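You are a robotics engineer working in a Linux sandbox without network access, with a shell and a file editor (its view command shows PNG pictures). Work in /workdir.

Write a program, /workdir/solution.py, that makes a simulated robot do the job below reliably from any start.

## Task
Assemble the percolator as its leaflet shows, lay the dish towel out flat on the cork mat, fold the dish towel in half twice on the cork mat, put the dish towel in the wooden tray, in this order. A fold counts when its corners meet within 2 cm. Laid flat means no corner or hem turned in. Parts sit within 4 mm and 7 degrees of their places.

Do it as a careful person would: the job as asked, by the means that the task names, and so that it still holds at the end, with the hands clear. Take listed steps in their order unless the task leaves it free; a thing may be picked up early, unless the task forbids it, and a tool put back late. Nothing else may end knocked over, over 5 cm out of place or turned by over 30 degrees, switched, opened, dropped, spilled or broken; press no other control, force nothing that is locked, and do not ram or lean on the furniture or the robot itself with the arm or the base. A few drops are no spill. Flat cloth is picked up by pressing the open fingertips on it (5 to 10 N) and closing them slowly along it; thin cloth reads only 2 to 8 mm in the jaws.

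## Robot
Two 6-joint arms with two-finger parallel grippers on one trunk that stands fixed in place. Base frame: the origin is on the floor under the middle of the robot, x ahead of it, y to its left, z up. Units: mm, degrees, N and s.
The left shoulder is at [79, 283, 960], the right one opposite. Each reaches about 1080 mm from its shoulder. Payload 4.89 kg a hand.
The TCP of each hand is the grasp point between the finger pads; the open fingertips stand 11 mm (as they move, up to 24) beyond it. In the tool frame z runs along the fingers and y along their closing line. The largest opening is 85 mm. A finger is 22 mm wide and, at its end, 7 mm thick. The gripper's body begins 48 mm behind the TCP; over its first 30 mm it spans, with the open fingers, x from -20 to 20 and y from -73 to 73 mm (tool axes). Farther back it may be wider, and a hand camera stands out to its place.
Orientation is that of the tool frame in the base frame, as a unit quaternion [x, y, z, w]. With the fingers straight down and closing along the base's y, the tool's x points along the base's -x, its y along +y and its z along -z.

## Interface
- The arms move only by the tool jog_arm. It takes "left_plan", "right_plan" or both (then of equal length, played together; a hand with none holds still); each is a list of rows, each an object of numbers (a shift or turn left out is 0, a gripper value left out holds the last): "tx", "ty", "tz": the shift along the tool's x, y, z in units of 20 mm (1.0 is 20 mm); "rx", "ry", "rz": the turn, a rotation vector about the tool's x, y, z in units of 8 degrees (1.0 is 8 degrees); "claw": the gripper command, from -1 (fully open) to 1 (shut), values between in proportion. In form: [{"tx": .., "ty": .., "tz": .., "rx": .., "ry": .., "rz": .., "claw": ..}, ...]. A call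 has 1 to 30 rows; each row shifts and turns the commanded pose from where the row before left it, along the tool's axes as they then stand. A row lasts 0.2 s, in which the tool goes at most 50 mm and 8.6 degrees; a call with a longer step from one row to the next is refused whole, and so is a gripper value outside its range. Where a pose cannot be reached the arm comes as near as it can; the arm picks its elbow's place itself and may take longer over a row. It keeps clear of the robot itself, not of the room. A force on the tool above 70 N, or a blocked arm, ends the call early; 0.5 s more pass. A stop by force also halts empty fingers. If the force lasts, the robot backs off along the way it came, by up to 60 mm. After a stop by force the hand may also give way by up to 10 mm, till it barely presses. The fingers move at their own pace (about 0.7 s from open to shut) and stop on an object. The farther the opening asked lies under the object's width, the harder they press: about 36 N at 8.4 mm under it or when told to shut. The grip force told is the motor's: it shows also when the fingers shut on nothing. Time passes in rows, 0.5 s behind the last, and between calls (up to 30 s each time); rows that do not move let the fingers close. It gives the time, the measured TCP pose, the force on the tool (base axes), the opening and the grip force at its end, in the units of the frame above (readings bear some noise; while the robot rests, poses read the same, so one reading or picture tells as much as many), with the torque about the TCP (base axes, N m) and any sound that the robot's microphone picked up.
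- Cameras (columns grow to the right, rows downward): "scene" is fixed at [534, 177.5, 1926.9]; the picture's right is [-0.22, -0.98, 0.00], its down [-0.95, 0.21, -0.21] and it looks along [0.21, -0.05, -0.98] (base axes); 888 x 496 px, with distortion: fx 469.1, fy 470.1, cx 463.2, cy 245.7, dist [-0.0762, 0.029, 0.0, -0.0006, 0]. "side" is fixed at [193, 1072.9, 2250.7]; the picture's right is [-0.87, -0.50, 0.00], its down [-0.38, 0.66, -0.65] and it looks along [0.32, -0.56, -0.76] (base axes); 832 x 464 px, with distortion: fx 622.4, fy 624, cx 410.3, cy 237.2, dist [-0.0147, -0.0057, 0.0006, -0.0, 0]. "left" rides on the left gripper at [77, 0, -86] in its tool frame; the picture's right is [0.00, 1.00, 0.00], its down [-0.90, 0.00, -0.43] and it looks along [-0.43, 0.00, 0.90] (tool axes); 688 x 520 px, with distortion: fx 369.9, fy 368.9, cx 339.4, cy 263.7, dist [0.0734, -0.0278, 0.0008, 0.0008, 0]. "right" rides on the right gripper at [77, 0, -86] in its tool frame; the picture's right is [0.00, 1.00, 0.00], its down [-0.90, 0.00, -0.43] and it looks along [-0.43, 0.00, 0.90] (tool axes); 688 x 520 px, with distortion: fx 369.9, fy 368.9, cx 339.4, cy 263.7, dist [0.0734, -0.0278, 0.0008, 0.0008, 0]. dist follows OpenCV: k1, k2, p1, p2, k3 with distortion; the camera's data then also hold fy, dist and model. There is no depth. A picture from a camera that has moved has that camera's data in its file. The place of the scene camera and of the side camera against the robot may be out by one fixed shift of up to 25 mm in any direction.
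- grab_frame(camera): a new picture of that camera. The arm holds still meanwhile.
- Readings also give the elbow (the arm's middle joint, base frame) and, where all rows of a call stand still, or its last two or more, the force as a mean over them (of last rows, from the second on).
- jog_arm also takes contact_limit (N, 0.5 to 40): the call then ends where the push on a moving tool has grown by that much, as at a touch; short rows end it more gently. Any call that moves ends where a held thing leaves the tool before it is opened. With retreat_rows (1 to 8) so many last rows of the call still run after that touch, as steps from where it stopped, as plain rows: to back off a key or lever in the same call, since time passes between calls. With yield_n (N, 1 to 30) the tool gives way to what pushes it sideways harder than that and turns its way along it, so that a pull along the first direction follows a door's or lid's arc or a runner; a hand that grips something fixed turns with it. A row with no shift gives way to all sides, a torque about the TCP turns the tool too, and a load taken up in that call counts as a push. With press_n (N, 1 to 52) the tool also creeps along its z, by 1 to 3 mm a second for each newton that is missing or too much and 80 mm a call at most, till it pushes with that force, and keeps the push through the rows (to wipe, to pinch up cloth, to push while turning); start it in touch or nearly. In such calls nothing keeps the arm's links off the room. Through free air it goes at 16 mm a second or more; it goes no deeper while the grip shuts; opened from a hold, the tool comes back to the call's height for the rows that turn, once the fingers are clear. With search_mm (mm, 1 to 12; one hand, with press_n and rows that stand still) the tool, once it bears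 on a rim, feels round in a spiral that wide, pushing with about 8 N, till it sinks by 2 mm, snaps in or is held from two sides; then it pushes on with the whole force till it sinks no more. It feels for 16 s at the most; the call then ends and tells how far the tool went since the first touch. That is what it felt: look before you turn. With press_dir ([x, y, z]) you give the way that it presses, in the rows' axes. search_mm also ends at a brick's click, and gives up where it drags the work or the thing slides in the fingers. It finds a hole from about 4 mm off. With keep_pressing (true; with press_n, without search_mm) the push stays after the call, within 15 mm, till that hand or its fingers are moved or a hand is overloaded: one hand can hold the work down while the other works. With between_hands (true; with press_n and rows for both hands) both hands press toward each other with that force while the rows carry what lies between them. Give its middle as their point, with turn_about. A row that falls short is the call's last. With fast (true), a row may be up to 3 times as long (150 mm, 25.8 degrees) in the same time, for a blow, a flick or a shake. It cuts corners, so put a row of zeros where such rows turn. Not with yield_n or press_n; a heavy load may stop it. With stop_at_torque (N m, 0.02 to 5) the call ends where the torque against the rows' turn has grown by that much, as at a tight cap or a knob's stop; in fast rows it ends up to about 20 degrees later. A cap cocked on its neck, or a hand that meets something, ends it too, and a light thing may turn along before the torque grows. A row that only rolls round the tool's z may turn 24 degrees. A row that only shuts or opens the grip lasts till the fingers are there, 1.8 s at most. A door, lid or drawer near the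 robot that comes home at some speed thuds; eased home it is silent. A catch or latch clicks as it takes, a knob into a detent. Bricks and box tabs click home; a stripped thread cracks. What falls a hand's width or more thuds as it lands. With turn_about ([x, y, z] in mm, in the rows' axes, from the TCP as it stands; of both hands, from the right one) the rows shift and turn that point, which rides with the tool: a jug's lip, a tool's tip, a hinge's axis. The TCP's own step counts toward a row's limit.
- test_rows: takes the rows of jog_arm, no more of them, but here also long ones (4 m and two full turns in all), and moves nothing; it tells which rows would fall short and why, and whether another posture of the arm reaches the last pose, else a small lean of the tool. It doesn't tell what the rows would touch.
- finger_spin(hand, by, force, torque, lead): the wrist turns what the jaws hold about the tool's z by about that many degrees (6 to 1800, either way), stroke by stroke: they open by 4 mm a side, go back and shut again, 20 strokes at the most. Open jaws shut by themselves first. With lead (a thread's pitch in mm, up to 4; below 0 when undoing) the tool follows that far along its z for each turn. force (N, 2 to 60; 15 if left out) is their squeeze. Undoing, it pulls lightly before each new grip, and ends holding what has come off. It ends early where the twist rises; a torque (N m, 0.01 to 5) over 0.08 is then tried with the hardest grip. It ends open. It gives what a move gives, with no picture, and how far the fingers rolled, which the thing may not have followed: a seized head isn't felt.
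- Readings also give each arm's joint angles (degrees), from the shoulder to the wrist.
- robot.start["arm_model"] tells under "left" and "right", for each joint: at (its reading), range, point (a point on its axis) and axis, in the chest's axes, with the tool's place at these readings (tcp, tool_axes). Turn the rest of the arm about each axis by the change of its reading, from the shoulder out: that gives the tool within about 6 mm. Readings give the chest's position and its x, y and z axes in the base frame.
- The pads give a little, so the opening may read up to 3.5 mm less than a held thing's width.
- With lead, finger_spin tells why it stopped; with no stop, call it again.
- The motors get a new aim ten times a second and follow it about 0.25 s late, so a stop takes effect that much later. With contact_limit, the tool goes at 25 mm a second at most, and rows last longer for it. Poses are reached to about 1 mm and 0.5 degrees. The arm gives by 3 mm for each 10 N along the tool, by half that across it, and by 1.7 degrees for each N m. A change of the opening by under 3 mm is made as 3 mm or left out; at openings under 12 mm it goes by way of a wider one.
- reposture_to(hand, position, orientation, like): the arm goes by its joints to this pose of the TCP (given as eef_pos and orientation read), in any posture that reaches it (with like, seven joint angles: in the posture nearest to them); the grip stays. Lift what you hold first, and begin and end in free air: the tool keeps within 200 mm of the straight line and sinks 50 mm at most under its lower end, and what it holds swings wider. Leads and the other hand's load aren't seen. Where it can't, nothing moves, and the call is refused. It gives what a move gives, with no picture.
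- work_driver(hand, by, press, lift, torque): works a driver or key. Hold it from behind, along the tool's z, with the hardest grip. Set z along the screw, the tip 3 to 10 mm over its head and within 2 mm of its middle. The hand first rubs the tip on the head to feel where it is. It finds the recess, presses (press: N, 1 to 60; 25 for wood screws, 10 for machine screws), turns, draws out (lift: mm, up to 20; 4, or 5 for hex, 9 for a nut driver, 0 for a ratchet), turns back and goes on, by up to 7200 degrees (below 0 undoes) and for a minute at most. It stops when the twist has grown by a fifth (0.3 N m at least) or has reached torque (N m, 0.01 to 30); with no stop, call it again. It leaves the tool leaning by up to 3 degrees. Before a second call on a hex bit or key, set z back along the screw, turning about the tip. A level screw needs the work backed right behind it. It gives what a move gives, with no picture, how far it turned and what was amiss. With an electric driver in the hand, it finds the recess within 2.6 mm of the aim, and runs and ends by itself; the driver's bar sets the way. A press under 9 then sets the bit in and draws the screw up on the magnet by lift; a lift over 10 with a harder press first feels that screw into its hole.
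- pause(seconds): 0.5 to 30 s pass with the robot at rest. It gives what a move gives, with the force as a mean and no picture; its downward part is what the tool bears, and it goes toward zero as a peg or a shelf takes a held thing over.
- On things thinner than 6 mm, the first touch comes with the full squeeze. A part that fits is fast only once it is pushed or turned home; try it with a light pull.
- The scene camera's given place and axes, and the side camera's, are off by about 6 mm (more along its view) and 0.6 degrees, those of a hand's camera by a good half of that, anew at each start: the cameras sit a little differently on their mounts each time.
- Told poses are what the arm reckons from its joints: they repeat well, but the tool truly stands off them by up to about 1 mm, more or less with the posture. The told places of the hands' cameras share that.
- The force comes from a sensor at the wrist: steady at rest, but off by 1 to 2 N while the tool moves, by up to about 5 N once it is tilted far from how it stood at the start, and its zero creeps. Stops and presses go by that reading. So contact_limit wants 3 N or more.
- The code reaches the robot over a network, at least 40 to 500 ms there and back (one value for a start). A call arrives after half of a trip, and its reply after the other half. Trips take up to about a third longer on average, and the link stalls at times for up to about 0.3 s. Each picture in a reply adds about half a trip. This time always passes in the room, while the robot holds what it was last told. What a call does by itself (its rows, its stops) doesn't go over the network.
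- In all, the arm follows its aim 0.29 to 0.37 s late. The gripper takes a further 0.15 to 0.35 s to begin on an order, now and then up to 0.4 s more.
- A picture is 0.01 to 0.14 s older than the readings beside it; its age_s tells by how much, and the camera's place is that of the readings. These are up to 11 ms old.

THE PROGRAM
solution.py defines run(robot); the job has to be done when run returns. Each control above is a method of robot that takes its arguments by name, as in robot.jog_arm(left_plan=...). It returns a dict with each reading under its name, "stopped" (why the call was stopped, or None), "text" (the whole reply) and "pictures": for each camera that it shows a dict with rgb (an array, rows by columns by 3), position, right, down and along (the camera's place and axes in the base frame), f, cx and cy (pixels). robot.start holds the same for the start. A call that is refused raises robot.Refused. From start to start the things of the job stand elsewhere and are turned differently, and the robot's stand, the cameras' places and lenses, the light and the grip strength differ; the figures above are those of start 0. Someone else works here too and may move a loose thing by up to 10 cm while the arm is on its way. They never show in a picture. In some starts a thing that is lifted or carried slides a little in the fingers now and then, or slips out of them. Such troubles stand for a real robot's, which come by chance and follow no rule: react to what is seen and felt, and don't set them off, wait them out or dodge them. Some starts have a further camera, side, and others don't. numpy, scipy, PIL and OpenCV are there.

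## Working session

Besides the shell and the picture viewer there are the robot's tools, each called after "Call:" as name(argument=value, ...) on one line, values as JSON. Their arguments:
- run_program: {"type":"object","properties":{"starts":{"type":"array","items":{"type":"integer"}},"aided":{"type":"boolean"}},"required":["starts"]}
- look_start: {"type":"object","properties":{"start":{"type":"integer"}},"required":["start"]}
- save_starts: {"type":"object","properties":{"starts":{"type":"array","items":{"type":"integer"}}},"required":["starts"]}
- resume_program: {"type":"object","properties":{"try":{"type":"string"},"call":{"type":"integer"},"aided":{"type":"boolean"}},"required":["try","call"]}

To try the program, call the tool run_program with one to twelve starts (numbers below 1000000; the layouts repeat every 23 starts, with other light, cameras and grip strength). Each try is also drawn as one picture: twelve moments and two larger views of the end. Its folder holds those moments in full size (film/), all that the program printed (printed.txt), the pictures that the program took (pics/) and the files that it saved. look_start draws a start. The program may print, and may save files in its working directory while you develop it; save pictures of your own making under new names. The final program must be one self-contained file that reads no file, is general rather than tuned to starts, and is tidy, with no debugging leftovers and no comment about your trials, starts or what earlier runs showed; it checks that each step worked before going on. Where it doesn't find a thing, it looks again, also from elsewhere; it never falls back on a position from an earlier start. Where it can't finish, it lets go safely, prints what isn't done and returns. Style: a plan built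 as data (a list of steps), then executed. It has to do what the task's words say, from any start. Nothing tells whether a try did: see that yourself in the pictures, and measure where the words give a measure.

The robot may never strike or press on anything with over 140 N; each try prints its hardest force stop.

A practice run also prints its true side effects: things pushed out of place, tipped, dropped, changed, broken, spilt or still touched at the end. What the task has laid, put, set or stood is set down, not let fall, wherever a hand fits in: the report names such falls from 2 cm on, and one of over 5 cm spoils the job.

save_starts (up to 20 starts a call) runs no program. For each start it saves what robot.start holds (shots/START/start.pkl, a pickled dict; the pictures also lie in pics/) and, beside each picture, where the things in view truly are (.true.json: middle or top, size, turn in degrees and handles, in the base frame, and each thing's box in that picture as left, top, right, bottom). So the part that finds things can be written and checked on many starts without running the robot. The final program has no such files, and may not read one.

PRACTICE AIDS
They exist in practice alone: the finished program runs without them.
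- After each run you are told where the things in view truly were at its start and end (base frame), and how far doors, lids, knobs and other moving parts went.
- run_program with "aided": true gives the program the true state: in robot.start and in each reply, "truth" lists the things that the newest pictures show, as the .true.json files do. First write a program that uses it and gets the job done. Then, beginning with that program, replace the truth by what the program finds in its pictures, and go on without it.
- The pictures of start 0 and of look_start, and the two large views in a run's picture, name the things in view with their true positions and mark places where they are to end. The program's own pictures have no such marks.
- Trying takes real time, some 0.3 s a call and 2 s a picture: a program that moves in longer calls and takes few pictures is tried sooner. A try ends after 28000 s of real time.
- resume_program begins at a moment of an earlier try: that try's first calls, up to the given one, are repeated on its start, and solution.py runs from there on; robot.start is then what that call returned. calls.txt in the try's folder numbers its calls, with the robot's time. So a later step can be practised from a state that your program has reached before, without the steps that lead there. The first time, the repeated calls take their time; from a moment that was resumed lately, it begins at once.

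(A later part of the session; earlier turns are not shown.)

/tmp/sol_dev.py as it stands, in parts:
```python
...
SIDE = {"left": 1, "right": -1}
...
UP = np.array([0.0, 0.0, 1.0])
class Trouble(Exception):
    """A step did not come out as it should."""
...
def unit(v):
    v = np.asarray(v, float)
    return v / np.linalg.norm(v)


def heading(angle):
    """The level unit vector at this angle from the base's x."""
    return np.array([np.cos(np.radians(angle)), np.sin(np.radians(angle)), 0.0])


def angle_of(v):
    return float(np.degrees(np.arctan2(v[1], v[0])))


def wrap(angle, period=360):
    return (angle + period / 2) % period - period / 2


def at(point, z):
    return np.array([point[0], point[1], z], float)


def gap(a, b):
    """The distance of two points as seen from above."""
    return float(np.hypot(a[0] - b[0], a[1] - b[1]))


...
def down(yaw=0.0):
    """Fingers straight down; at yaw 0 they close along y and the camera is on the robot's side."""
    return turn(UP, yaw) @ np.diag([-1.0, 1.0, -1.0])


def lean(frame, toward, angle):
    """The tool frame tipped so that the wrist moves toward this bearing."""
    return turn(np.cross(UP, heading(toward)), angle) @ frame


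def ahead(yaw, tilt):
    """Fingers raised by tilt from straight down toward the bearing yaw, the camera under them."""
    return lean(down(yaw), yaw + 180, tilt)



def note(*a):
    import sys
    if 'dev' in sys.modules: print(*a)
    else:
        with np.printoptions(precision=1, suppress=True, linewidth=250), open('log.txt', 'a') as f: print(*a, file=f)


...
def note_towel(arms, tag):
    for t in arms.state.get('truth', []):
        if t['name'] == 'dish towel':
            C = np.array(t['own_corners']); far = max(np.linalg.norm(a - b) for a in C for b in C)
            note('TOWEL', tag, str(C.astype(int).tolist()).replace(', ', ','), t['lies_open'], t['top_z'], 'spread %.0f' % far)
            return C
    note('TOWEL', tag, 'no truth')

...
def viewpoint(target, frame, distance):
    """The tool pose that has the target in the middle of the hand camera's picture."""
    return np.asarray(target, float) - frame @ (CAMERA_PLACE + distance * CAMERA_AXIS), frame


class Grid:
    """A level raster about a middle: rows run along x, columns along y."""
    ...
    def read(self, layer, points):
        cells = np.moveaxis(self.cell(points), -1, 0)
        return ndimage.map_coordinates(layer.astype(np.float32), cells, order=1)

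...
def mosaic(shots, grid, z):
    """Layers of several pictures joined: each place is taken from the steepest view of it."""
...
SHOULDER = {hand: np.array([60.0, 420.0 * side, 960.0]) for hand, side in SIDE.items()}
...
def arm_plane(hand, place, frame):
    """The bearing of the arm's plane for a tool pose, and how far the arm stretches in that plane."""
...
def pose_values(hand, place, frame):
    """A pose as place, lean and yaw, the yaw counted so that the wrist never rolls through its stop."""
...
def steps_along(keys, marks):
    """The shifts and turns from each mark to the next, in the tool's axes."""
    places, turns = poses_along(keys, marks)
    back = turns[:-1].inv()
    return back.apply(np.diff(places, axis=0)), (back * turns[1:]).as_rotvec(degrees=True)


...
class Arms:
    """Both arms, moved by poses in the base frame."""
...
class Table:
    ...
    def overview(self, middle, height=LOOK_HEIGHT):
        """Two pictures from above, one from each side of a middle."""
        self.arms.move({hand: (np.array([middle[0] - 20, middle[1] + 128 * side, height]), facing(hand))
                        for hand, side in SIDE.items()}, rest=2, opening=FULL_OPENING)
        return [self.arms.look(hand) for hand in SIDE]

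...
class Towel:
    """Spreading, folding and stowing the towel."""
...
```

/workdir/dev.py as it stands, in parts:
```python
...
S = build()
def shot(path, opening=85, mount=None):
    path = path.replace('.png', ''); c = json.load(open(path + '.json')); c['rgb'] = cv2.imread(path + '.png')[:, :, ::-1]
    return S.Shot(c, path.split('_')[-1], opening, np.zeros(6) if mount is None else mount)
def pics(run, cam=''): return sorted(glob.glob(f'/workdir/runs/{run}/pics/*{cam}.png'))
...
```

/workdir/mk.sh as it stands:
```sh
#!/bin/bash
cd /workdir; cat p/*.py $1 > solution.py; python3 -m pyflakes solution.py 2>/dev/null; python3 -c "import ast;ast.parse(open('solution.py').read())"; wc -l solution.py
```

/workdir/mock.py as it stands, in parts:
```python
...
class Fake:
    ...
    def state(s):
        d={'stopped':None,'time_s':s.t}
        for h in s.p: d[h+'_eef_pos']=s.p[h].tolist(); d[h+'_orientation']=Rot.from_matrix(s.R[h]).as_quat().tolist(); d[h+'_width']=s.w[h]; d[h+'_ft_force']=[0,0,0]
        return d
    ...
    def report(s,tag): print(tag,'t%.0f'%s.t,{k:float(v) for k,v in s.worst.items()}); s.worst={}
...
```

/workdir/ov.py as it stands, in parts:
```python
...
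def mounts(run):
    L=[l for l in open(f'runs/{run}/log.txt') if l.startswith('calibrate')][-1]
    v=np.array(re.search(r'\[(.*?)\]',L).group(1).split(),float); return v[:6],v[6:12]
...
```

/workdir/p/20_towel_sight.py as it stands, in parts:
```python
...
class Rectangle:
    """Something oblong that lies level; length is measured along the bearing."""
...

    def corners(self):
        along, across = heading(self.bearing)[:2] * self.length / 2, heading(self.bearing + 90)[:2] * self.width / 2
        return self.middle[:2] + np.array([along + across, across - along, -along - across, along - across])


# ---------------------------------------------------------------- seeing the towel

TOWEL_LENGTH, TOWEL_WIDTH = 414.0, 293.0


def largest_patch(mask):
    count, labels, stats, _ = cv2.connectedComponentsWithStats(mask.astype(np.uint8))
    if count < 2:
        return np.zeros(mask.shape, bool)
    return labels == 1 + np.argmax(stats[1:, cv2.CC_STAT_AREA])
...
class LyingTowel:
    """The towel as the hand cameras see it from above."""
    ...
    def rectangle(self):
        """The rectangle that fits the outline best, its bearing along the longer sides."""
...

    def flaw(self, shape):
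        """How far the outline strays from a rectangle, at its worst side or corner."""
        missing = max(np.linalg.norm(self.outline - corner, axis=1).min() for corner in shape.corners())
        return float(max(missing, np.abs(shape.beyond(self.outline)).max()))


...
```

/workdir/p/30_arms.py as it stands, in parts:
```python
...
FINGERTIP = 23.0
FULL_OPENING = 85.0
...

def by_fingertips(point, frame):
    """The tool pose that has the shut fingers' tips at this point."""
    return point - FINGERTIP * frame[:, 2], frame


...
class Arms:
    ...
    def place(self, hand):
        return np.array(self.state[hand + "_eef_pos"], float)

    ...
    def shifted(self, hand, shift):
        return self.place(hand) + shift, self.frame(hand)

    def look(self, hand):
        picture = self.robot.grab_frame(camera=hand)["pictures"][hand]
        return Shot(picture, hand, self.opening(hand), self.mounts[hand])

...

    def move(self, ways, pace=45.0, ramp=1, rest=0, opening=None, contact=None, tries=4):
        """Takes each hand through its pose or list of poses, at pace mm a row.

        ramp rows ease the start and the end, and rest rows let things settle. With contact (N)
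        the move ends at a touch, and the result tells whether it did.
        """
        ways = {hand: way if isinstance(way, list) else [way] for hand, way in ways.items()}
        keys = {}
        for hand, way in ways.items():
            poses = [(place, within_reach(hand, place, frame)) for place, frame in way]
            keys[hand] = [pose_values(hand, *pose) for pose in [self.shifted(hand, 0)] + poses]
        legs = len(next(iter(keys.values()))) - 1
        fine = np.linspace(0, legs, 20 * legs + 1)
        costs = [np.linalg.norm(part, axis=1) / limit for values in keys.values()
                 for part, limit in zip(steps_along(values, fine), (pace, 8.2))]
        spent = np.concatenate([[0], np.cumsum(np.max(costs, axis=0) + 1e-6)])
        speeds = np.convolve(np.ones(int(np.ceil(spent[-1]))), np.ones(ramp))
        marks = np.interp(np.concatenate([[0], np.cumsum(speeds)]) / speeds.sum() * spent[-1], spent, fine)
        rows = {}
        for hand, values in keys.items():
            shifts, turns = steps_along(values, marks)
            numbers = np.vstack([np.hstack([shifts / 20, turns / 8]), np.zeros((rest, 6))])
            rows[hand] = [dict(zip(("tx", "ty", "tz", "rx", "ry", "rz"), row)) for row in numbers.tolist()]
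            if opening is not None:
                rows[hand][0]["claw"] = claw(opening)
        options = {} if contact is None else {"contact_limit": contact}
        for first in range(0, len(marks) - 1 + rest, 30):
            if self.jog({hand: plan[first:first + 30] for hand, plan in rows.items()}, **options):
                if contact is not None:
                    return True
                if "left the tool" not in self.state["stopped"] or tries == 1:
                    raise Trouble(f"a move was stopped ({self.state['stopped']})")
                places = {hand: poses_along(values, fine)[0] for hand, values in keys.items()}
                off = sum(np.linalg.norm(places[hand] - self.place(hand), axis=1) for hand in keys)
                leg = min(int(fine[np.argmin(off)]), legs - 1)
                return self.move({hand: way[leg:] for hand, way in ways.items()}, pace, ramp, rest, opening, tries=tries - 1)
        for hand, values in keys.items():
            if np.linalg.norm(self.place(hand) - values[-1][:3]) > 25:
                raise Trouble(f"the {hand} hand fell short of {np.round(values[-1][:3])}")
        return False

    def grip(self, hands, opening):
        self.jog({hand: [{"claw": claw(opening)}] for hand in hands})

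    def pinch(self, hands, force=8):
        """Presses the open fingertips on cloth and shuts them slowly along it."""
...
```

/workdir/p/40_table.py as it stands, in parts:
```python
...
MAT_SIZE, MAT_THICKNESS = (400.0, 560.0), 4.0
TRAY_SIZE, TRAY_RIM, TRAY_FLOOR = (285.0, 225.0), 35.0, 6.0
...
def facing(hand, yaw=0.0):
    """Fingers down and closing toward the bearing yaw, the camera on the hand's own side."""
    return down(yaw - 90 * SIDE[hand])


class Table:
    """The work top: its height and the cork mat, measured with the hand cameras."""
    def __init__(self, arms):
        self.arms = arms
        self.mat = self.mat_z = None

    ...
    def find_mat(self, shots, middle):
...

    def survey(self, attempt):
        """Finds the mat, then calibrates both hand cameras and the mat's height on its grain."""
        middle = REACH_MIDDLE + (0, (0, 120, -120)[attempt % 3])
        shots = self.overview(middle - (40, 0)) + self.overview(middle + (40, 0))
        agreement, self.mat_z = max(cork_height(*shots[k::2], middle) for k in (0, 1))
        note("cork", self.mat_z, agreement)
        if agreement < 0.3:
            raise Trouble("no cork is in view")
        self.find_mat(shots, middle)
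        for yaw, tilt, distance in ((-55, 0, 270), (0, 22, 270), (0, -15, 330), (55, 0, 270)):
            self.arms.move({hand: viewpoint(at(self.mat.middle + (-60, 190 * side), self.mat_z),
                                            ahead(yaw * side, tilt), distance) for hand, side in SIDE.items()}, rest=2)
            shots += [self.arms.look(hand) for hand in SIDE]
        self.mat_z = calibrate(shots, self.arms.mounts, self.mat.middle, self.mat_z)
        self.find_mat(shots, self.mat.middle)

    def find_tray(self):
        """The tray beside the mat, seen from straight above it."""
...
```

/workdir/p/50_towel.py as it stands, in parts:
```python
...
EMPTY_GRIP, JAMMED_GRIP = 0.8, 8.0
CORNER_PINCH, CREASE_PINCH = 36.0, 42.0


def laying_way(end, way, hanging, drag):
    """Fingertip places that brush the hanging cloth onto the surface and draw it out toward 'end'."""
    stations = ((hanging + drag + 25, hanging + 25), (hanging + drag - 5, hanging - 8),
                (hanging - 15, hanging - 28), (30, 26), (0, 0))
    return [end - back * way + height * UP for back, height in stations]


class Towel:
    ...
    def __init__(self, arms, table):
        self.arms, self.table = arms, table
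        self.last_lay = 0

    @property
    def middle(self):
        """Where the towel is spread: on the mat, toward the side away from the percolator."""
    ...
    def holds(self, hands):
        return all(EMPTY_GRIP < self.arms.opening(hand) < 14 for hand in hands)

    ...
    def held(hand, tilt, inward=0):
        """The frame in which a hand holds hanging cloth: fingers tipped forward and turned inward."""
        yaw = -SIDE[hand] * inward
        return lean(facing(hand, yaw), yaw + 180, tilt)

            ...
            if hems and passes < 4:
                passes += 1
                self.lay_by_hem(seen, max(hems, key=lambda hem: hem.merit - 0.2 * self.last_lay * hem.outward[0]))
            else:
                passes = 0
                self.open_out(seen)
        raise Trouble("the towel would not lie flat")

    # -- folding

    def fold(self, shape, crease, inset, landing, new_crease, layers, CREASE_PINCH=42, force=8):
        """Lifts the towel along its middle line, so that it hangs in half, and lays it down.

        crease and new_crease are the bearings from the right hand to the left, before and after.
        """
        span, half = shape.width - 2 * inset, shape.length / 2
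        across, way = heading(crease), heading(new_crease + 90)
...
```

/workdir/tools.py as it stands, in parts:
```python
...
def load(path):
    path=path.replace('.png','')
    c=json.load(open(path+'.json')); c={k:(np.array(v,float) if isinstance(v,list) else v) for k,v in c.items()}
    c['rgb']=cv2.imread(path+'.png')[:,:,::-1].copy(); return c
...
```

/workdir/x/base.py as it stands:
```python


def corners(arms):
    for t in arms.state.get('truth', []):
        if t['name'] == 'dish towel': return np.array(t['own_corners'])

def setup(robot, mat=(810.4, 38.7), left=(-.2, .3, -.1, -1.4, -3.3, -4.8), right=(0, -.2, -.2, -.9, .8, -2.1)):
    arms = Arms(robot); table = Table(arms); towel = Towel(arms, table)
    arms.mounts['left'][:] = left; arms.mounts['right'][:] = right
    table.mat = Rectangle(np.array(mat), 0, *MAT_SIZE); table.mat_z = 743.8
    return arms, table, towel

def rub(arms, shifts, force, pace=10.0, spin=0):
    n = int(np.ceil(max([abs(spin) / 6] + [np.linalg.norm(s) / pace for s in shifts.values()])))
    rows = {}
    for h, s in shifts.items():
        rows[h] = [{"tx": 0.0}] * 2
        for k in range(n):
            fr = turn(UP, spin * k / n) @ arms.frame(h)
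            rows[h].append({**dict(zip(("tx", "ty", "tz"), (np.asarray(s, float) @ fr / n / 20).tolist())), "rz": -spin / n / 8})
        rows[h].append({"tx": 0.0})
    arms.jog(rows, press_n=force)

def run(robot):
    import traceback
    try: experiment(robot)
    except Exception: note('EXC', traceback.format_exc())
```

View /workdir/v/m.png

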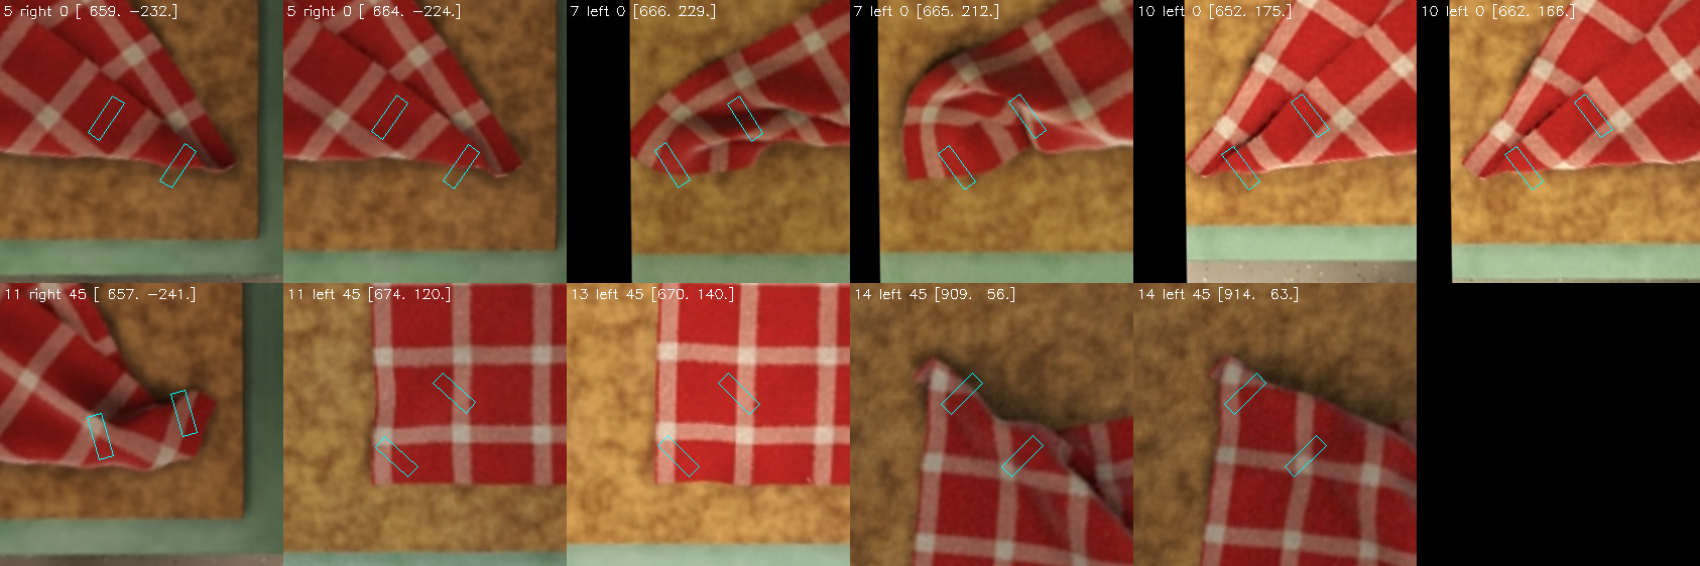

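```bash
cd /workdir && cp -r p p_v17 && python3 - <<'E'
s=open('p/30_arms.py').read()
s=s.replace("opening=None, contact=None, tries=4):","opening=None, contact=None, press=None, tries=4):")
s=s.replace('''        the move ends at a touch, and the result tells whether it did.
''','''        the move ends at a touch, and the result tells whether it did. With press (N) the
        fingertips bear on what is under them all the way.
''')
s=s.replace('''np.vstack([np.hstack([shifts / 20, turns / 8]), np.zeros((rest, 6))])''','''np.vstack([np.zeros((3 if press else 0, 6)), np.hstack([shifts / 20, turns / 8]), np.zeros((rest, 6))])''')
s=s.replace('''        options = {} if contact is None else {"contact_limit": contact}
        for first in range(0, len(marks) - 1 + rest, 30):''','''        options = {name: value for name, value in (("contact_limit", contact), ("press_n", press)) if value}
        for first in range(0, len(numbers), 30):''')
s=s.replace('''                return self.move({hand: way[leg:] for hand, way in ways.items()}, pace, ramp, rest, opening, tries=tries - 1)''','''                rest_of_ways = {hand: way[leg:] for hand, way in ways.items()}
                return self.move(rest_of_ways, pace, ramp, rest, opening, None, press, tries - 1)''')
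s=s.replace('''def by_fingertips(point, frame):
    """The tool pose that has the shut fingers' tips at this point."""
    return point - FINGERTIP * frame[:, 2], frame''','''def by_fingertips(point, frame, opening=0.0):
    """The tool pose that has the fingertips at this point; they draw back as they open."""
    return point - (FINGERTIP - 12 * (opening / FULL_OPENING) ** 3) * frame[:, 2], frame''')
open('p/30_arms.py','w').write(s)

s=open('p/40_table.py').read()
s=s.replace("self.mat = self.mat_z = None","self.mat = self.mat_z = self.front = None")
s=s.replace('''    def survey(self, attempt):''','''    def find_front(self, shots):
        """The table's front edge: where its top ends between the mat and the robot."""
        grid = Grid(self.mat.middle - (MAT_SIZE[0] / 2 + 40, 0), 60, 200, 1.0)
        view = mosaic(shots, grid, self.mat_z - MAT_THICKNESS)
        rise = np.diff(view.green.mean(axis=1))
        row = int(np.argmax(ndimage.uniform_filter1d(rise, 5)))
        if rise[max(row - 4, 0):row + 5].sum() < 0.4:
            raise Trouble("the table's front edge is not in view")
        self.front = grid.place([row + 0.5, 0])[0]
        note("front", self.front)

    def survey(self, attempt):''')
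s=s.replace('''        self.find_mat(shots, self.mat.middle)
''','''        self.find_mat(shots, self.mat.middle)
        self.find_front(shots)
''')
open('p/40_table.py','w').write(s)

s=open('p/50_towel.py').read()
s=s[:s.index("    # -- folding")]+'''    # -- taking an edge by its faces

    def slide(self, ways, opening=0.0):
        """Presses the fingertips on the cloth and slides it; each way is a list of (place, frame)."""
        def poses(way, height):
            return [by_fingertips(at(place, self.table.mat_z + height), frame, opening) for place, frame in way]

        self.arms.move({hand: poses(way[:1], 110) + poses(way[:1], 35) for hand, way in ways.items()}, opening=opening)
        self.arms.move({hand: poses(way[:1], 6) for hand, way in ways.items()}, pace=15)
        self.arms.move({hand: poses(way[1:], 6) for hand, way in ways.items()}, pace=12, press=3, rest=1)
        self.arms.move({hand: self.arms.shifted(hand, 60 * UP) for hand in ways})

    def grip_faces(self, ys):
        """Grips, at these y, the cloth that hangs over the table's front edge."""
        def pose(hand, back, rise, tilt):
            tips = np.array([self.table.front - back, ys[hand], self.table.mat_z - 2 + rise])
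            return by_fingertips(tips, self.held(hand, tilt))

        self.arms.move({hand: [pose(hand, 55, 70, 45), pose(hand, 55, 0, 90), pose(hand, 2, 0, 90)] for hand in ys},
                       pace=30, opening=56)
        if DEBUG: [self.arms.look(h) for h in ys]
        self.arms.grip(ys, 0)
        note_towel(self.arms, "pinched")
        if not self.holds(ys):
            raise Trouble("the fingers shut without cloth")

    def take_near_edge(self, corners, inset):
        """Slides the edge between two corners over the table's front and grips it near both ends."""
        along = unit(corners["left"] - corners["right"])
        inward = np.array([along[1], -along[0]])
        middle, half = (corners["left"] + corners["right"]) / 2, gap(*corners.values()) / 2 - inset
        goal = np.array([self.table.front - OVERHANG, middle[1]])
        self.slide({hand: [(middle + side * half * along + PRESS_INSET * inward, facing(hand, angle_of(inward))),
                           (goal + (PRESS_INSET, side * (half + 1)), facing(hand))] for hand, side in SIDE.items()})
        note_towel(self.arms, "slid")
        return {hand: middle[1] + side * half for hand, side in SIDE.items()}

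    @staticmethod
    def ends(corners, near):
        """The left and the right one of the two near or the two far corners."""
        pair = sorted(sorted(corners, key=lambda corner: corner[0], reverse=not near)[:2], key=lambda corner: -corner[1])
        return dict(zip(SIDE, pair))

    def lay_by_near_edge(self, seen):
        """Takes the near hem by its faces, lifts the towel and draws it out toward the robot."""
        ys = self.take_near_edge(self.ends(seen.corners(), near=True), 16)
        self.grip_faces(ys)
        half, depth = (ys["left"] - ys["right"]) / 2, OVERHANG - 2
        end = at(self.middle, self.table.mat_z + 7) - (TOWEL_WIDTH / 2 - depth - 3, 0, 0)
        stations = laying_way(end, heading(180), TOWEL_WIDTH - depth - 7, 25)
        stations = [np.array([self.table.front + 60, ys["left"] - half, self.table.mat_z + 170]), stations[0] + 20 * UP] + stations
        ways = {hand: [by_fingertips(station + (0, side * half, 0), self.held(hand, tilt))
                       for station, tilt in zip(stations, (50, 40, 40, 40, 40, 48, 52))] for hand, side in SIDE.items()}
        self.arms.move({hand: way[:2] for hand, way in ways.items()}, pace=38, ramp=3, rest=2)
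        note_towel(self.arms, "hung")
        self.arms.move({hand: way[2:] for hand, way in ways.items()}, pace=35, ramp=2)
        self.release(SIDE, heading(180))

    def release(self, hands, way):
        """Opens the fingers on an edge just laid down and strokes it flat along the way."""
        note_towel(self.arms, "laid")
        self.arms.move({hand: self.arms.shifted(hand, 3 * UP) for hand in hands}, opening=18, rest=3)
        self.arms.move({hand: [self.arms.shifted(hand, 30 * way + 2 * UP), self.arms.shifted(hand, 38 * way + 80 * UP)]
                        for hand in hands}, pace=25)

    # -- folding

    def fold_once(self, attempt):
        """Lifts the towel along its middle line, so that it hangs in half, and lays it down."""
        shape = self.view().rectangle()
        far = "left" if shape.middle[1] > 0 else "right"
        way = heading(90 * SIDE[far])
        crease, span = wrap(shape.bearing + 90, 180), shape.width - 50
        middle, hanging = at(shape.middle, self.table.mat_z), shape.length / 2 - CREASE_PINCH / 2

        def pair(point, bearing, tilt=0, reach=span + 1):
            frame = lean(down(bearing), angle_of(way), tilt)
            return {hand: by_fingertips(point + (1 if hand == far else -1) * reach / 2 * heading(bearing), frame) for hand in SIDE}

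        def through(pairs):
            return {hand: [poses[hand] for poses in pairs] for hand in SIDE}

        self.arms.move(through([pair(middle + (-30, 0, 200), -45 * -SIDE[far], 0, span + 70),
                                pair(middle + (-30, 0, 160), crease, 0, span + 20)]), opening=CREASE_PINCH)
        self.pinch({hand: (shape.middle + (1 if hand == far else -1) * span / 2 * heading(crease)[:2], crease + 180)
                    for hand in SIDE}, CREASE_PINCH, side_by_side=True)
        self.spot = np.array([self.table.mat.middle[0] - MAT_SIZE[0] / 2 + TOWEL_WIDTH / 2 + 10, 55 * SIDE[far]])
        self.open_side = -SIDE[far]
        end = at(self.spot, self.table.mat_z + 8) + (shape.length / 4 - CREASE_PINCH / 2) * way
        stations = laying_way(end, way, hanging - 8, 25)
        top = stations[0][2] - middle[2] + 8
        self.arms.move(through([pair(middle + (-12, 0, 0.55 * top), crease), pair(middle + (-20, 0, top), crease, 10),
                                pair(stations[0] + 8 * UP, 0, 30)]), pace=30, ramp=3, rest=2)
        note_towel(self.arms, "hung")
        self.arms.move(through([pair(station, 0, tilt) for station, tilt in zip(stations, (30, 30, 30, 30, 35))]), pace=30, ramp=2)
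        note_towel(self.arms, "laid")
        self.arms.move({hand: self.arms.shifted(hand, 5 * UP) for hand in SIDE}, opening=24, rest=2)
        self.arms.move({hand: [self.arms.shifted(hand, 25 * way + 10 * UP), self.arms.shifted(hand, 40 * way + 90 * UP)]
                        for hand in SIDE})
        self.arms.move(through([pair(at(self.spot + (-30, 0), self.table.mat_z + 230), 45 * SIDE[far], 0, span + 70)]))

    def fold_again(self, attempt):
        """Takes the near edge by its faces and carries it over onto the far one."""
        inset, depth = 22, OVERHANG - 2
        ys = self.take_near_edge(self.ends(self.view(self.spot).corners(), near=True), inset)
        goals = self.ends(self.view(self.spot - (60, 0)).corners(), near=False)
        self.grip_faces(ys)
        along = unit(goals["left"] - goals["right"])
        onward = np.array([along[1], -along[0], 0])
        goal = (goals["left"] + goals["right"]) / 2 - (depth + 4) * onward[:2]
        half, ways = (ys["left"] - ys["right"]) / 2, {}
        for hand, side in SIDE.items():
            start = np.array([self.table.front - 2, ys[hand], self.table.mat_z])
            end = at(goal + side * half * along, self.table.mat_z + 9)
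            ways[hand] = [by_fingertips(start + part * (end - start) + height * UP, self.held(hand, tilt))
                          for part, height, tilt in ((0.12, 42, 62), (0.3, 74, 32), (0.5, 84, 5), (0.72, 64, -12),
                                                     (0.9, 28, -12), (1, 0, -12))]
        self.arms.move(ways, pace=22, ramp=2)
        if DEBUG: [self.arms.look(h) for h in SIDE]
        self.release(SIDE, onward)
        self.spot = (goals["left"] + goals["right"]) / 2 - (TOWEL_WIDTH / 4, 0)

    # -- into the tray

    def draw_open_end(self, shape, outward, goal):
        """Draws the bundle by its open end, in a curve, till that end faces the robot at 'goal'."""
        start = shape.middle + (shape.length / 2 - PRESS_INSET) * heading(outward)[:2]
        goal = goal + (PRESS_INSET, 0)
        bend = wrap(180 - outward)
        pull = start + gap(start, goal) * 0.4 * heading(outward)[:2], goal + (gap(start, goal) * 0.4, 0)
        way = []
        for part in np.linspace(0, 1, 6):
            weights = [(1 - part) ** 3, 3 * (1 - part) ** 2 * part, 3 * (1 - part) * part ** 2, part ** 3]
            way.append((weights @ np.array([start, *pull, goal]), down(-bend * (1 - min(1, 1.25 * part)))))
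        self.slide({"right": way}, FULL_OPENING)
        note_towel(self.arms, "slid")

    def stow(self, attempt):
        def aside():
            self.arms.move({"left": (at(self.middle + (-170, 400), self.table.mat_z + 300), facing("left"))})

        shape = self.view(self.spot).rectangle()
        aside()
        tray = self.table.find_tray()
        goal = np.array([self.table.front + 40, shape.middle[1] + self.open_side * 150])
        self.draw_open_end(shape, 90 * self.open_side + wrap(shape.bearing - 90, 180), goal)
        shape = self.view(goal + (100, 0)).rectangle()
        aside()
        goal = np.array([self.table.front - OVERHANG, shape.middle[1] - 0.5 * shape.length * np.sin(np.radians(shape.bearing))])
        self.draw_open_end(shape, 180 + shape.bearing, goal)
        if DEBUG: self.view(goal + (100, 0)); aside()
        offset = -self.open_side * -12
        self.grip_faces({"right": goal[1] + offset})
        depth, floor = OVERHANG - 2, self.table.mat_z - MAT_THICKNESS + TRAY_FLOOR
        hanging = shape.length - depth - 12
        end = at(tray.middle + (depth + 8 - shape.length / 2, offset), floor + 12)
        stations = [np.array([self.table.front + 40, goal[1] + offset, floor + 120]),
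                    np.array([self.table.front + 150, goal[1] + offset, floor + hanging + 75]),
                    end + (hanging + 5, 0, hanging + 63), end + (hanging + 5, 0, hanging + 5), end + (hanging - 15, 0, hanging - 22),
                    end + (22, 0, 20), end]
        way = [by_fingertips(station, self.held("right", tilt)) for station, tilt in zip(stations, (55, 30, 25, 25, 25, 25, 25))]
        self.arms.move({"right": way[:2]}, pace=28, ramp=3, rest=1)
        note_towel(self.arms, "hung")
        if DEBUG: self.arms.move({'left': viewpoint(stations[1] - 110 * UP, ahead(-45, 55), 330)}, rest=2); self.arms.look('left')
        self.arms.move({"right": way[2:3]}, pace=28, ramp=4, rest=3)
        note_towel(self.arms, "over")
        self.arms.move({"right": way[3:]}, pace=22, ramp=2)
        note_towel(self.arms, "laid")
        self.arms.move({"right": self.arms.shifted("right", 3 * UP)}, opening=18, rest=3)
        self.arms.move({"right": [self.arms.shifted("right", np.array([-22, 0, 14])), self.arms.shifted("right", np.array([-30, 0, 90]))]}, pace=20)
        self.arms.move({"right": viewpoint(at(tray.middle + (25, 0), floor), ahead(0, 18), 380)}, rest=2, opening=FULL_OPENING)
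        self.arms.look("right")
        note_towel(self.arms, "stowed")
'''
s=s.replace("CORNER_PINCH, CREASE_PINCH = 36.0, 42.0","CORNER_PINCH, CREASE_PINCH = 36.0, 42.0\nOVERHANG, PRESS_INSET = 26.0, 40.0\nDEBUG = True")
s=s.replace("        self.last_lay = 0\n\n    @property","        self.last_lay = 0\n        self.spot = self.open_side = None\n\n    @property")
open('p/50_towel.py','w').write(s)
s=open('p/20_towel_sight.py').read()
s=s.replace('''    def flaw(self, shape):''','''    def corners(self):
        """Where neighbouring sides meet, each side taken as straight over its last 100 mm."""
        box, found = self.rectangle().corners(), []
        for k, corner in enumerate(box):
            ways = [unit(box[(k + step) % 4] - corner) for step in (1, -1)]
            local = (self.outline - corner) @ np.transpose(ways)
            offsets = []
            for along, across in (local.T, local.T[::-1]):
                side = (along > 12) & (along < 100) & (across < np.minimum(along, 40))
                offsets.append(np.polyfit(along[side], across[side], 1)[1] if side.sum() > 20 else 0.0)
            found.append(corner + offsets[0] * ways[1] + offsets[1] * ways[0])
        return found

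    def flaw(self, shape):''')
open('p/20_towel_sight.py','w').write(s)
E
python3 - <<'E'
from ov import *
for r in ('017_start2','017_start9','017_start5','017_start12'):
    m=mounts(r); fs=pics(r)[4:16]; sh=[shot(f,85,m[0] if 'left' in f else m[1]) for f in fs]
    L=[l for l in open(f'runs/{r}/log.txt') if l.startswith('mat ')][-1]
    T=S.Table(None); T.mat=S.Rectangle(np.array(re.search(r'\[(.*?)\]',L).group(1).split(),float),0,400,560); T.mat_z=744; T.find_front(sh)
for k in (3,-2,-1):
    sh=pair('017_start2',k); t=S.LyingTowel(sh,[790,0],746); print(np.array(t.corners()).round(0).tolist())
E
sed -n '66,78p' runs/017_start2/calls.txt | tr '\n' ';'
```

```text
front 589.9
front 588.7
front 587.2
front 588.7
[[928.0, -210.0], [921.0, 201.0], [629.0, 192.0], [636.0, -204.0]]
[[968.0, -75.0], [817.0, 184.0], [640.0, 81.0], [788.0, -177.0]]
[[701.0, 104.0], [700.0, -102.0], [849.0, -106.0], [872.0, 97.0]]
66 140.6 s jog_arm;67 144.7 s jog_arm;68 148.4 s jog_arm;69 148.5 s grab_frame;70 150.9 s jog_arm;71 152.2 s jog_arm;72 155.6 s jog_arm;73 155.7 s grab_frame;74 155.8 s grab_frame;75 157.4 s jog_arm;76 157.5 s grab_frame;77 157.7 s grab_frame;78 163.3 s jog_arm;
```

```bash
cd /workdir && sed -i 's/table.mat_z = 743.8/table.mat_z = 743.8; table.front = 588.0/' x/base.py && cat > x/e3.py <<'E'

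def experiment(robot):
    arms, table, towel = setup(robot)
    fr = towel.held('right', 90)
    arms.move({'right': [(np.array([520., -330, 850]), towel.held('right', 45)), (np.array([540., -330, 733]), fr)]}, opening=0)
    arms.move({'right': (np.array([580., -330, 733]), fr)}, contact=3, pace=3); note('touch', arms.place('right'), arms.state['right_ft_force'])
    arms.move({'right': [(np.array([530., -330, 733]), fr), (np.array([520., -330, 850]), towel.held('right', 45))]})
    towel.lay_by_near_edge(towel.view())
    towel.fold_once(0); towel.fold_again(0); towel.stow(0)
E
cat x/base.py x/e3.py > /tmp/r.py; ./mk.sh /tmp/r.py
cat > mock2.py <<'E'
from mock import *
S.note=lambda *a:None
class V:
    def __init__(s,*a): s.r=S.Rectangle(np.array(a[0],float),*a[1:])
    def rectangle(s): return s.r
    def corners(s): return list(s.r.corners())
for my in (-110,-10,40,90):
    r=Fake(); A=S.Arms(r); A.look=lambda h:None; T=S.Table(A); T.mat=S.Rectangle(np.array([810.,my]),0,400,560); T.mat_z=744; T.front=588; W=S.Towel(A,T)
    ov=lambda m=None: T.overview(W.middle if m is None else m)
    print(my); ov(); W.lay_by_near_edge(V(W.middle,90,414,293)); r.report('edge')
    W.view=lambda m=None:(ov(m),V(W.middle,90,420,300))[1]; W.fold_once(0); r.report('fold1')
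    Q=[V(W.spot,0,296,208),V((562+148,W.spot[1]),0,296,208)]; W.view=lambda m=None:(ov(m),Q.pop(0))[1]; W.fold_again(0); r.report('fold2')
    T.find_tray=lambda:S.Rectangle(np.array([790.,my-423]),0,285,225)
    Q=[V(W.spot,90,208,150),V((735,W.spot[1]+W.open_side*140),5,208,150),None]; W.stow(0); r.report('stow')
E
python3 mock2.py
```

```text
1242 solution.py
-110
edge t24 {'lroll': 90.0, 'lstretch': 802.52, 'l-stretch': -381.0, 'l-sing': -0.72, 'rroll': 98.73, 'rstretch': 708.24, 'r-stretch': -191.6, 'r-sing': -0.95, '-gap': -256.0}
fold1 t47 {'lroll': 67.06, 'lstretch': 803.6, 'l-stretch': -467.71, 'l-sing': -0.9, 'rroll': 95.27, 'rstretch': 802.43, 'r-stretch': -314.31, 'r-sing': -0.82, '-gap': -250.0}
fold2 t72 {'lroll': 90.0, 'lstretch': 800.69, 'l-stretch': -388.18, 'l-sing': -0.71, 'rroll': 90.0, 'rstretch': 801.75, 'r-stretch': -305.19, 'r-sing': -0.85, '-gap': -164.0}
stow t130 {'lroll': 85.74, 'lstretch': 789.46, 'l-stretch': -295.79, 'l-sing': -0.71, 'rroll': 113.64, 'rstretch': 784.35, 'r-stretch': -423.87, 'r-sing': -0.59, '-gap': -179.0}
-10
edge t24 {'lroll': 90.0, 'lstretch': 767.76, 'l-stretch': -305.87, 'l-sing': -0.85, 'rroll': 90.0, 'rstretch': 730.6, 'r-stretch': -236.07, 'r-sing': -0.98, '-gap': -256.0}
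fold1 t47 {'lroll': 74.97, 'lstretch': 803.6, 'l-stretch': -403.89, 'l-sing': -0.9, 'rroll': 85.05, 'rstretch': 802.92, 'r-stretch': -347.37, 'r-sing': -0.82, '-gap': -250.0}
fold2 t71 {'lroll': 90.0, 'lstretch': 800.69, 'l-stretch': -388.18, 'l-sing': -0.71, 'rroll': 90.0, 'rstretch': 801.75, 'r-stretch': -305.19, 'r-sing': -0.85, '-gap': -164.0}
stow t129 {'lroll': 96.13, 'lstretch': 789.46, 'l-stretch': -295.79, 'l-sing': -0.71, 'rroll': 111.5, 'rstretch': 784.35, 'r-stretch': -414.67, 'r-sing': -0.59, '-gap': -179.0}
40
edge t24 {'lroll': 90.0, 'lstretch': 749.32, 'l-stretch': -272.07, 'l-sing': -0.92, 'rroll': 90.0, 'rstretch': 745.94, 'r-stretch': -265.69, 'r-sing': -0.93, '-gap': -256.0}
fold1 t47 {'lroll': 79.38, 'lstretch': 803.6, 'l-stretch': -376.0, 'l-sing': -0.9, 'rroll': 80.3, 'rstretch': 802.43, 'r-stretch': -370.83, 'r-sing': -0.82, '-gap': -250.0}
fold2 t71 {'lroll': 90.0, 'lstretch': 800.69, 'l-stretch': -388.18, 'l-sing': -0.71, 'rroll': 90.0, 'rstretch': 801.75, 'r-stretch': -305.19, 'r-sing': -0.85, '-gap': -164.0}
stow t129 {'lroll': 101.39, 'lstretch': 789.46, 'l-stretch': -295.79, 'l-sing': -0.71, 'rroll': 111.5, 'rstretch': 784.35, 'r-stretch': -417.29, 'r-sing': -0.59, '-gap': -179.0}
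90
edge t24 {'lroll': 90.0, 'lstretch': 733.45, 'l-stretch': -241.67, 'l-sing': -0.98, 'rroll': 90.0, 'rstretch': 763.87, 'r-stretch': -298.87, 'r-sing': -0.87, '-gap': -256.0}
fold1 t47 {'lroll': 84.08, 'lstretch': 802.87, 'l-stretch': -351.74, 'l-sing': -0.82, 'rroll': 75.83, 'rstretch': 803.6, 'r-stretch': -398.05, 'r-sing': -0.9, '-gap': -250.0}
fold2 t71 {'lroll': 90.0, 'lstretch': 801.75, 'l-stretch': -305.19, 'l-sing': -0.85, 'rroll': 90.0, 'rstretch': 800.69, 'r-stretch': -388.18, 'r-sing': -0.71, '-gap': -164.0}
stow t127 {'lroll': 106.57, 'lstretch': 784.35, 'l-stretch': -369.58, 'l-sing': -0.9, 'rroll': 95.95, 'rstretch': 789.46, 'r-stretch': -327.43, 'r-sing': -0.81, '-gap': -179.0}
```

Call:
resume_program(try="017_start2", call=74, aided=true)

```text
start 2: the program ran to its end; ended at 159 s after 1 calls; force stops 0; side effects: none; picture: runs/020_start2/film.png
truly, at the start (base frame, mm): coffee pot middle [930.0, 392.0, 797.0], turned 65.0 degrees; pump stem middle [697.0, 555.0, 804.0], turned 10.0 degrees; coffee basket middle [672.0, 450.0, 758.0], turned 102.0 degrees; spreader plate middle [793.0, 398.0, 746.0], turned -170.0 degrees; coffee pot lid middle [833.0, 560.0, 759.0], turned -136.0 degrees; dish towel middle [831.0, 94.0, 765.0], its own corners [[706.0, 59.0, 760.0], [794.0, 73.0, 745.0], [962.0, 106.0, 745.0], [770.0, 143.0, 750.0]], 19% lying open; cork mat top [810.0, 40.0, 744.0], turned -90.0 degrees; wooden tray top [790.0, -383.0, 746.0], turned -90.0 degrees
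truly, at the end (base frame, mm): coffee pot middle [930.0, 392.0, 797.0], turned 65.0 degrees; pump stem middle [697.0, 555.0, 804.0], turned 10.0 degrees; coffee basket middle [672.0, 450.0, 758.0], turned 102.0 degrees; spreader plate middle [793.0, 398.0, 746.0], turned -170.0 degrees; coffee pot lid middle [833.0, 560.0, 759.0], turned -136.0 degrees; dish towel middle [780.0, -5.0, 746.0], its own corners [[632.0, 196.0, 748.0], [917.0, 202.0, 745.0], [927.0, -210.0, 746.0], [637.0, -206.0, 747.0]], 98% lying open; cork mat top [810.0, 40.0, 744.0], turned -90.0 degrees; wooden tray top [790.0, -383.0, 746.0], turned -90.0 degrees; wooden tray middle [790.0, -383.0, 757.0], turned -90.0 degrees
```

```bash
cd /workdir && d=$(ls -d runs/*|tail -1); grep -v -E "^ \. (slide|overview|release|aside)" $d/log.txt | cut -c1-150
```

```text
 . experiment r691 t159  l[764,121,1090] w84.8 r[530,-329,799] w0.0
EXC Traceback (most recent call last):
  File "solution.py", line 1232, in run
    try: experiment(robot)
         ~~~~~~~~~~^^^^^^^
  File "solution.py", line 1238, in experiment
    arms.move({'right': [(np.array([520., -330, 850]), towel.held('right', 45)), (np.array([540., -330, 733]), fr)]}, opening=0)
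    ~~~~~~~~~^^^^^^^^^^^^^^^^^^^^^^^^^^^^^^^^^^^^^^^^^^^^^^^^^^^^^^^^^^^^^^^^^^^^^^^^^^^^^^^^^^^^^^^^^^^^^^^^^^^^^^^^^^^^^^^^^^^
  File "solution.py", line 654, in move
    raise Trouble(f"the {hand} hand fell short of {np.round(values[-1][:3])}")
<run_path>.Trouble: the right hand fell short of [ 540. -330.  733.]
```

```bash
cd /workdir && cat > x/e4.py <<'E'

def experiment(robot):
    arms, table, towel = setup(robot)
    arms.move({'right': (np.array([560., -200, 900]), towel.held('right', 45)), 'left': (np.array([600., 330, 1000]), facing('left'))})
    def test(hand, poses):
        keys = [pose_values(hand, *p) for p in [arms.shifted(hand, 0)] + poses]
        sh, tu = steps_along(keys, np.linspace(0, len(poses), 6 * len(poses) + 1))
        rows = [dict(zip(("tx", "ty", "tz", "rx", "ry", "rz"), r)) for r in np.hstack([sh / 20, tu / 8]).tolist()]
        return robot.test_rows(**{hand + '_plan': rows})
    first = True
    for y in (-350, -300, -250, -200, -150, 150, 220):
        for tilt, inward in ((90, 0), (75, 0), (90, -20)):
            r = test('right', [by_fingertips(np.array([540., y, 812]), towel.held('right', 45, inward)), by_fingertips(np.array([540., y, 742]), towel.held('right', tilt, inward))])
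            if first: note(r); first = False
            note(y, tilt, inward, r['text'][:150].replace('\n', ' '))
E
cat x/base.py x/e4.py > /tmp/r.py; ./mk.sh /tmp/r.py
```

```text
1248 solution.py
```

Call:
resume_program(try="017_start2", call=74, aided=true)

```text
start 2: the program ran to its end; ended at 160 s after 22 calls; force stops 0; side effects: none; picture: runs/021_start2/film.png
truly, at the start (base frame, mm): coffee pot middle [930.0, 392.0, 797.0], turned 65.0 degrees; pump stem middle [697.0, 555.0, 804.0], turned 10.0 degrees; coffee basket middle [672.0, 450.0, 758.0], turned 102.0 degrees; spreader plate middle [793.0, 398.0, 746.0], turned -170.0 degrees; coffee pot lid middle [833.0, 560.0, 759.0], turned -136.0 degrees; dish towel middle [831.0, 94.0, 765.0], its own corners [[706.0, 59.0, 760.0], [794.0, 73.0, 745.0], [962.0, 106.0, 745.0], [770.0, 143.0, 750.0]], 19% lying open; cork mat top [810.0, 40.0, 744.0], turned -90.0 degrees; wooden tray top [790.0, -383.0, 746.0], turned -90.0 degrees
truly, at the end (base frame, mm): coffee pot middle [930.0, 392.0, 797.0], turned 65.0 degrees; pump stem middle [697.0, 555.0, 804.0], turned 10.0 degrees; coffee basket middle [672.0, 450.0, 758.0], turned 102.0 degrees; spreader plate middle [793.0, 398.0, 746.0], turned -170.0 degrees; coffee pot lid middle [833.0, 560.0, 759.0], turned -136.0 degrees; dish towel middle [780.0, -5.0, 746.0], its own corners [[632.0, 196.0, 748.0], [917.0, 202.0, 745.0], [927.0, -210.0, 746.0], [637.0, -206.0, 747.0]], 98% lying open; cork mat top [810.0, 40.0, 744.0], turned -90.0 degrees; wooden tray top [790.0, -383.0, 746.0], turned -90.0 degrees; wooden tray middle [790.0, -383.0, 757.0], turned -90.0 degrees
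```

```bash
cd /workdir && d=$(ls -d runs/*|tail -1); cut -c1-400 $d/log.txt
```

```text
 . experiment r4 t158  l[600,331,1001] w84.8 r[560,-199,900] w84.8
{'stopped': None, 'text': 'right hand would fall short: row 9, 10, 11, 12 (row 9: joint 4 at its end (1 is at the shoulder); short by 11.0 mm and 5.0 degrees; another posture of the arm reaches the last pose)', 'right hand would fall short': 'row 9, 10, 11, 12 (row 9: joint 4 at its end (1 is at the shoulder); short by 11.0 mm and 5.0 degrees; another posture of the arm reaches the last pose)', 't
-350 90 0 right hand would fall short: row 9, 10, 11, 12 (row 9: joint 4 at its end (1 is at the shoulder); short by 11.0 mm and 5.0 degrees; another posture of
-350 75 0 right hand would fall short: row 10, 11, 12 (row 10: joint 4 at its end (1 is at the shoulder); short by 10.0 mm and 4.0 degrees; another posture of t
-350 90 -20 right hand would fall short: row 10, 11, 12 (row 10: joint 4 at its end (1 is at the shoulder); short by 10.0 mm and 5.0 degrees; another posture of t
-300 90 0 right hand would fall short: row 9, 10, 11, 12 (row 9: joint 4 at its end (1 is at the shoulder); short by 6.0 mm and 3.0 degrees; another posture of 
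-300 75 0 right hand would fall short: row 10, 11, 12 (row 10: joint 4 at its end (1 is at the shoulder); short by 4.0 mm and 2.0 degrees; another posture of th
-300 90 -20 right hand would fall short: row 11, 12 (row 11: joint 4 at its end (1 is at the shoulder); short by 14.0 mm and 7.0 degrees; another posture of the a
-250 90 0 right hand would fall short: row 10, 11, 12 (row 10: joint 4 at its end (1 is at the shoulder); short by 13.0 mm and 7.0 degrees; another posture of t
-250 75 0 right hand would fall short: row 11, 12 (row 11: joint 4 at its end (1 is at the shoulder); short by 7.0 mm and 3.0 degrees; another posture of the ar
-250 90 -20 right hand would fall short: row 12 (row 12: joint 4 at its end (1 is at the shoulder); short by 14.0 mm and 7.0 degrees; another posture of the arm r
-200 90 0 right hand would fall short: row 10, 11, 12 (row 10: joint 4 at its end (1 is at the shoulder); short by 3.0 mm and 2.0 degrees; another posture of th
-200 75 0 right hand would fall short: row 12 (row 12: joint 4 at its end (1 is at the shoulder); short by 7.0 mm and 3.0 degrees; another posture of the arm re
-200 90 -20 right hand would fall short: row 12 (row 12: joint 4 at its end (1 is at the shoulder); short by 7.0 mm and 4.0 degrees; another posture of the arm re
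-150 90 0 right hand would fall short: row 11, 12 (row 11: joint 4 at its end (1 is at the shoulder); short by 7.0 mm and 3.0 degrees; another posture of the ar
-150 75 0 every row is in reach
-150 90 -20 every row is in reach
150 90 0 every row is in reach
150 75 0 every row is in reach
150 90 -20 right hand would fall short: row 12 (row 12: the arm would meet the robot's body; short by 12.0 mm and 6.0 degrees; no clear posture reaches the last 
220 90 0 every row is in reach
220 75 0 every row is in reach
220 90 -20 right hand would fall short: row 12 (row 12: joint 5 at its end (1 is at the shoulder); short by 12.0 mm and 6.0 degrees; no clear posture reaches the
```

```bash
cd /workdir && python3 - <<'E'
import pickle,numpy as np
s=pickle.load(open('shots/0/start.pkl','rb'))
for h in ('left','right'):
    m=s['arm_model'][h]
    for j in (m['joints'] if 'joints' in m else m): print(h,j)
    print({k:v for k,v in m.items() if k!='joints'})
E
```

```text
left at
left range
left point
left axis
left slides
left tcp
left tool_axes
{'at': [-7.86, 2.86, 0.0, 97.79, 100.66, 90.01, -7.84], 'range': [[-170.0, 170.0], [-95.0, 112.0], [0.0, 0.0], [2.0, 164.0], [-66.0, 273.0], [-170.0, 170.0], [-175.0, 175.0]], 'point': [[60.0, 420.0, 0.0], [78.9, 283.3, 0.0], [78.9, 283.3, 0.0], [82.0, 416.0, 424.5], [463.6, 468.6, 352.0], [481.0, 342.8, 352.0], [580.0, 356.5, 252.0]], 'axis': [[0.0, 0.0, -1.0], [-0.1367, 0.9906, 0.0], [0.0, 0.0, 0.0], [-0.1367, 0.9906, 0.0], [0.1367, -0.9906, 0.0], [0.9906, 0.1367, 0.0], [0.0, -0.0001, 1.0]], 'slides': [False, False, False, False, False, False, False], 'tcp': [580.0, 356.5, 109.9], 'tool_axes': [[-1.0, -0.0004, 0.0], [-0.0004, 1.0, 0.0001], [0.0, 0.0001, -1.0]]}
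right at
right range
right point
right axis
right slides
right tcp
right tool_axes
{'at': [18.66, 10.08, 0.0, 89.31, 99.42, 89.97, 18.67], 'range': [[-170.0, 170.0], [-95.0, 112.0], [0.0, 0.0], [2.0, 164.0], [-66.0, 273.0], [-170.0, 170.0], [-175.0, 175.0]], 'point': [[60.0, -420.0, 0.0], [15.8, -289.3, 0.0], [15.8, -289.3, 0.0], [128.2, -389.6, 418.4], [494.6, -265.8, 354.5], [454.0, -145.5, 354.5], [548.8, -113.4, 254.6]], 'axis': [[0.0, 0.0, 1.0], [-0.32, 0.9474, 0.0], [0.0, 0.0, 0.0], [-0.32, 0.9474, 0.0], [0.32, -0.9474, 0.0], [-0.9474, -0.32, -0.0006], [0.0004, 0.0007, -1.0]], 'slides': [False, False, False, False, False, False, False], 'tcp': [548.8, -113.3, 112.5], 'tool_axes': [[-1.0, 0.0001, -0.0004], [0.0001, 1.0, 0.0007], [0.0004, 0.0007, -1.0]]}
```

```bash
cd /workdir && python3 - <<'E'
from dev import *
def q4(hand,place,frame):
    wrist=place-242*frame[:,2]-S.SHOULDER[hand]; b,st=S.arm_plane(hand,place,frame); ac=S.heading(b+90); d=S.unit(np.cross(frame[:,2],ac)); e=wrist-100*d
    r,z=e@S.heading(b),e[2]
    fore=np.degrees(np.arctan2(r,z)+np.arccos(np.clip((st**2+392**2-425**2)/(2*st*392),-1,1)))
    return fore+np.degrees(np.arctan2(d[2],d@S.heading(b)))
print(q4('right',np.array([500.,-45,734]),S.Towel.held('right',90)), q4('right',np.array([548.8,-113.7,1072.6]),S.down()))
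for y in (-350,-300,-250,-200,-150,-100,-50,0,100,200):
    o=[]
    for inward in (0,-15,-30):
        for t in range(90,20,-1):
            f=S.Towel.held('right',t,inward); p=np.array([586.,y,742])
            if max(q4('right',*S.by_fingertips(p-k*f[:,2],f)) for k in (0,45))<270.5: break
        o.append(t)
    print(y,o)
E
```

```text
272.5446492020263 99.37202382084205
-350 [60, 65, 78]
-300 [62, 70, 83]
-250 [65, 76, 88]
-200 [70, 82, 90]
-150 [76, 87, 90]
-100 [82, 90, 90]
-50 [88, 90, 90]
0 [90, 90, 90]
100 [90, 90, 90]
200 [90, 90, 90]
```

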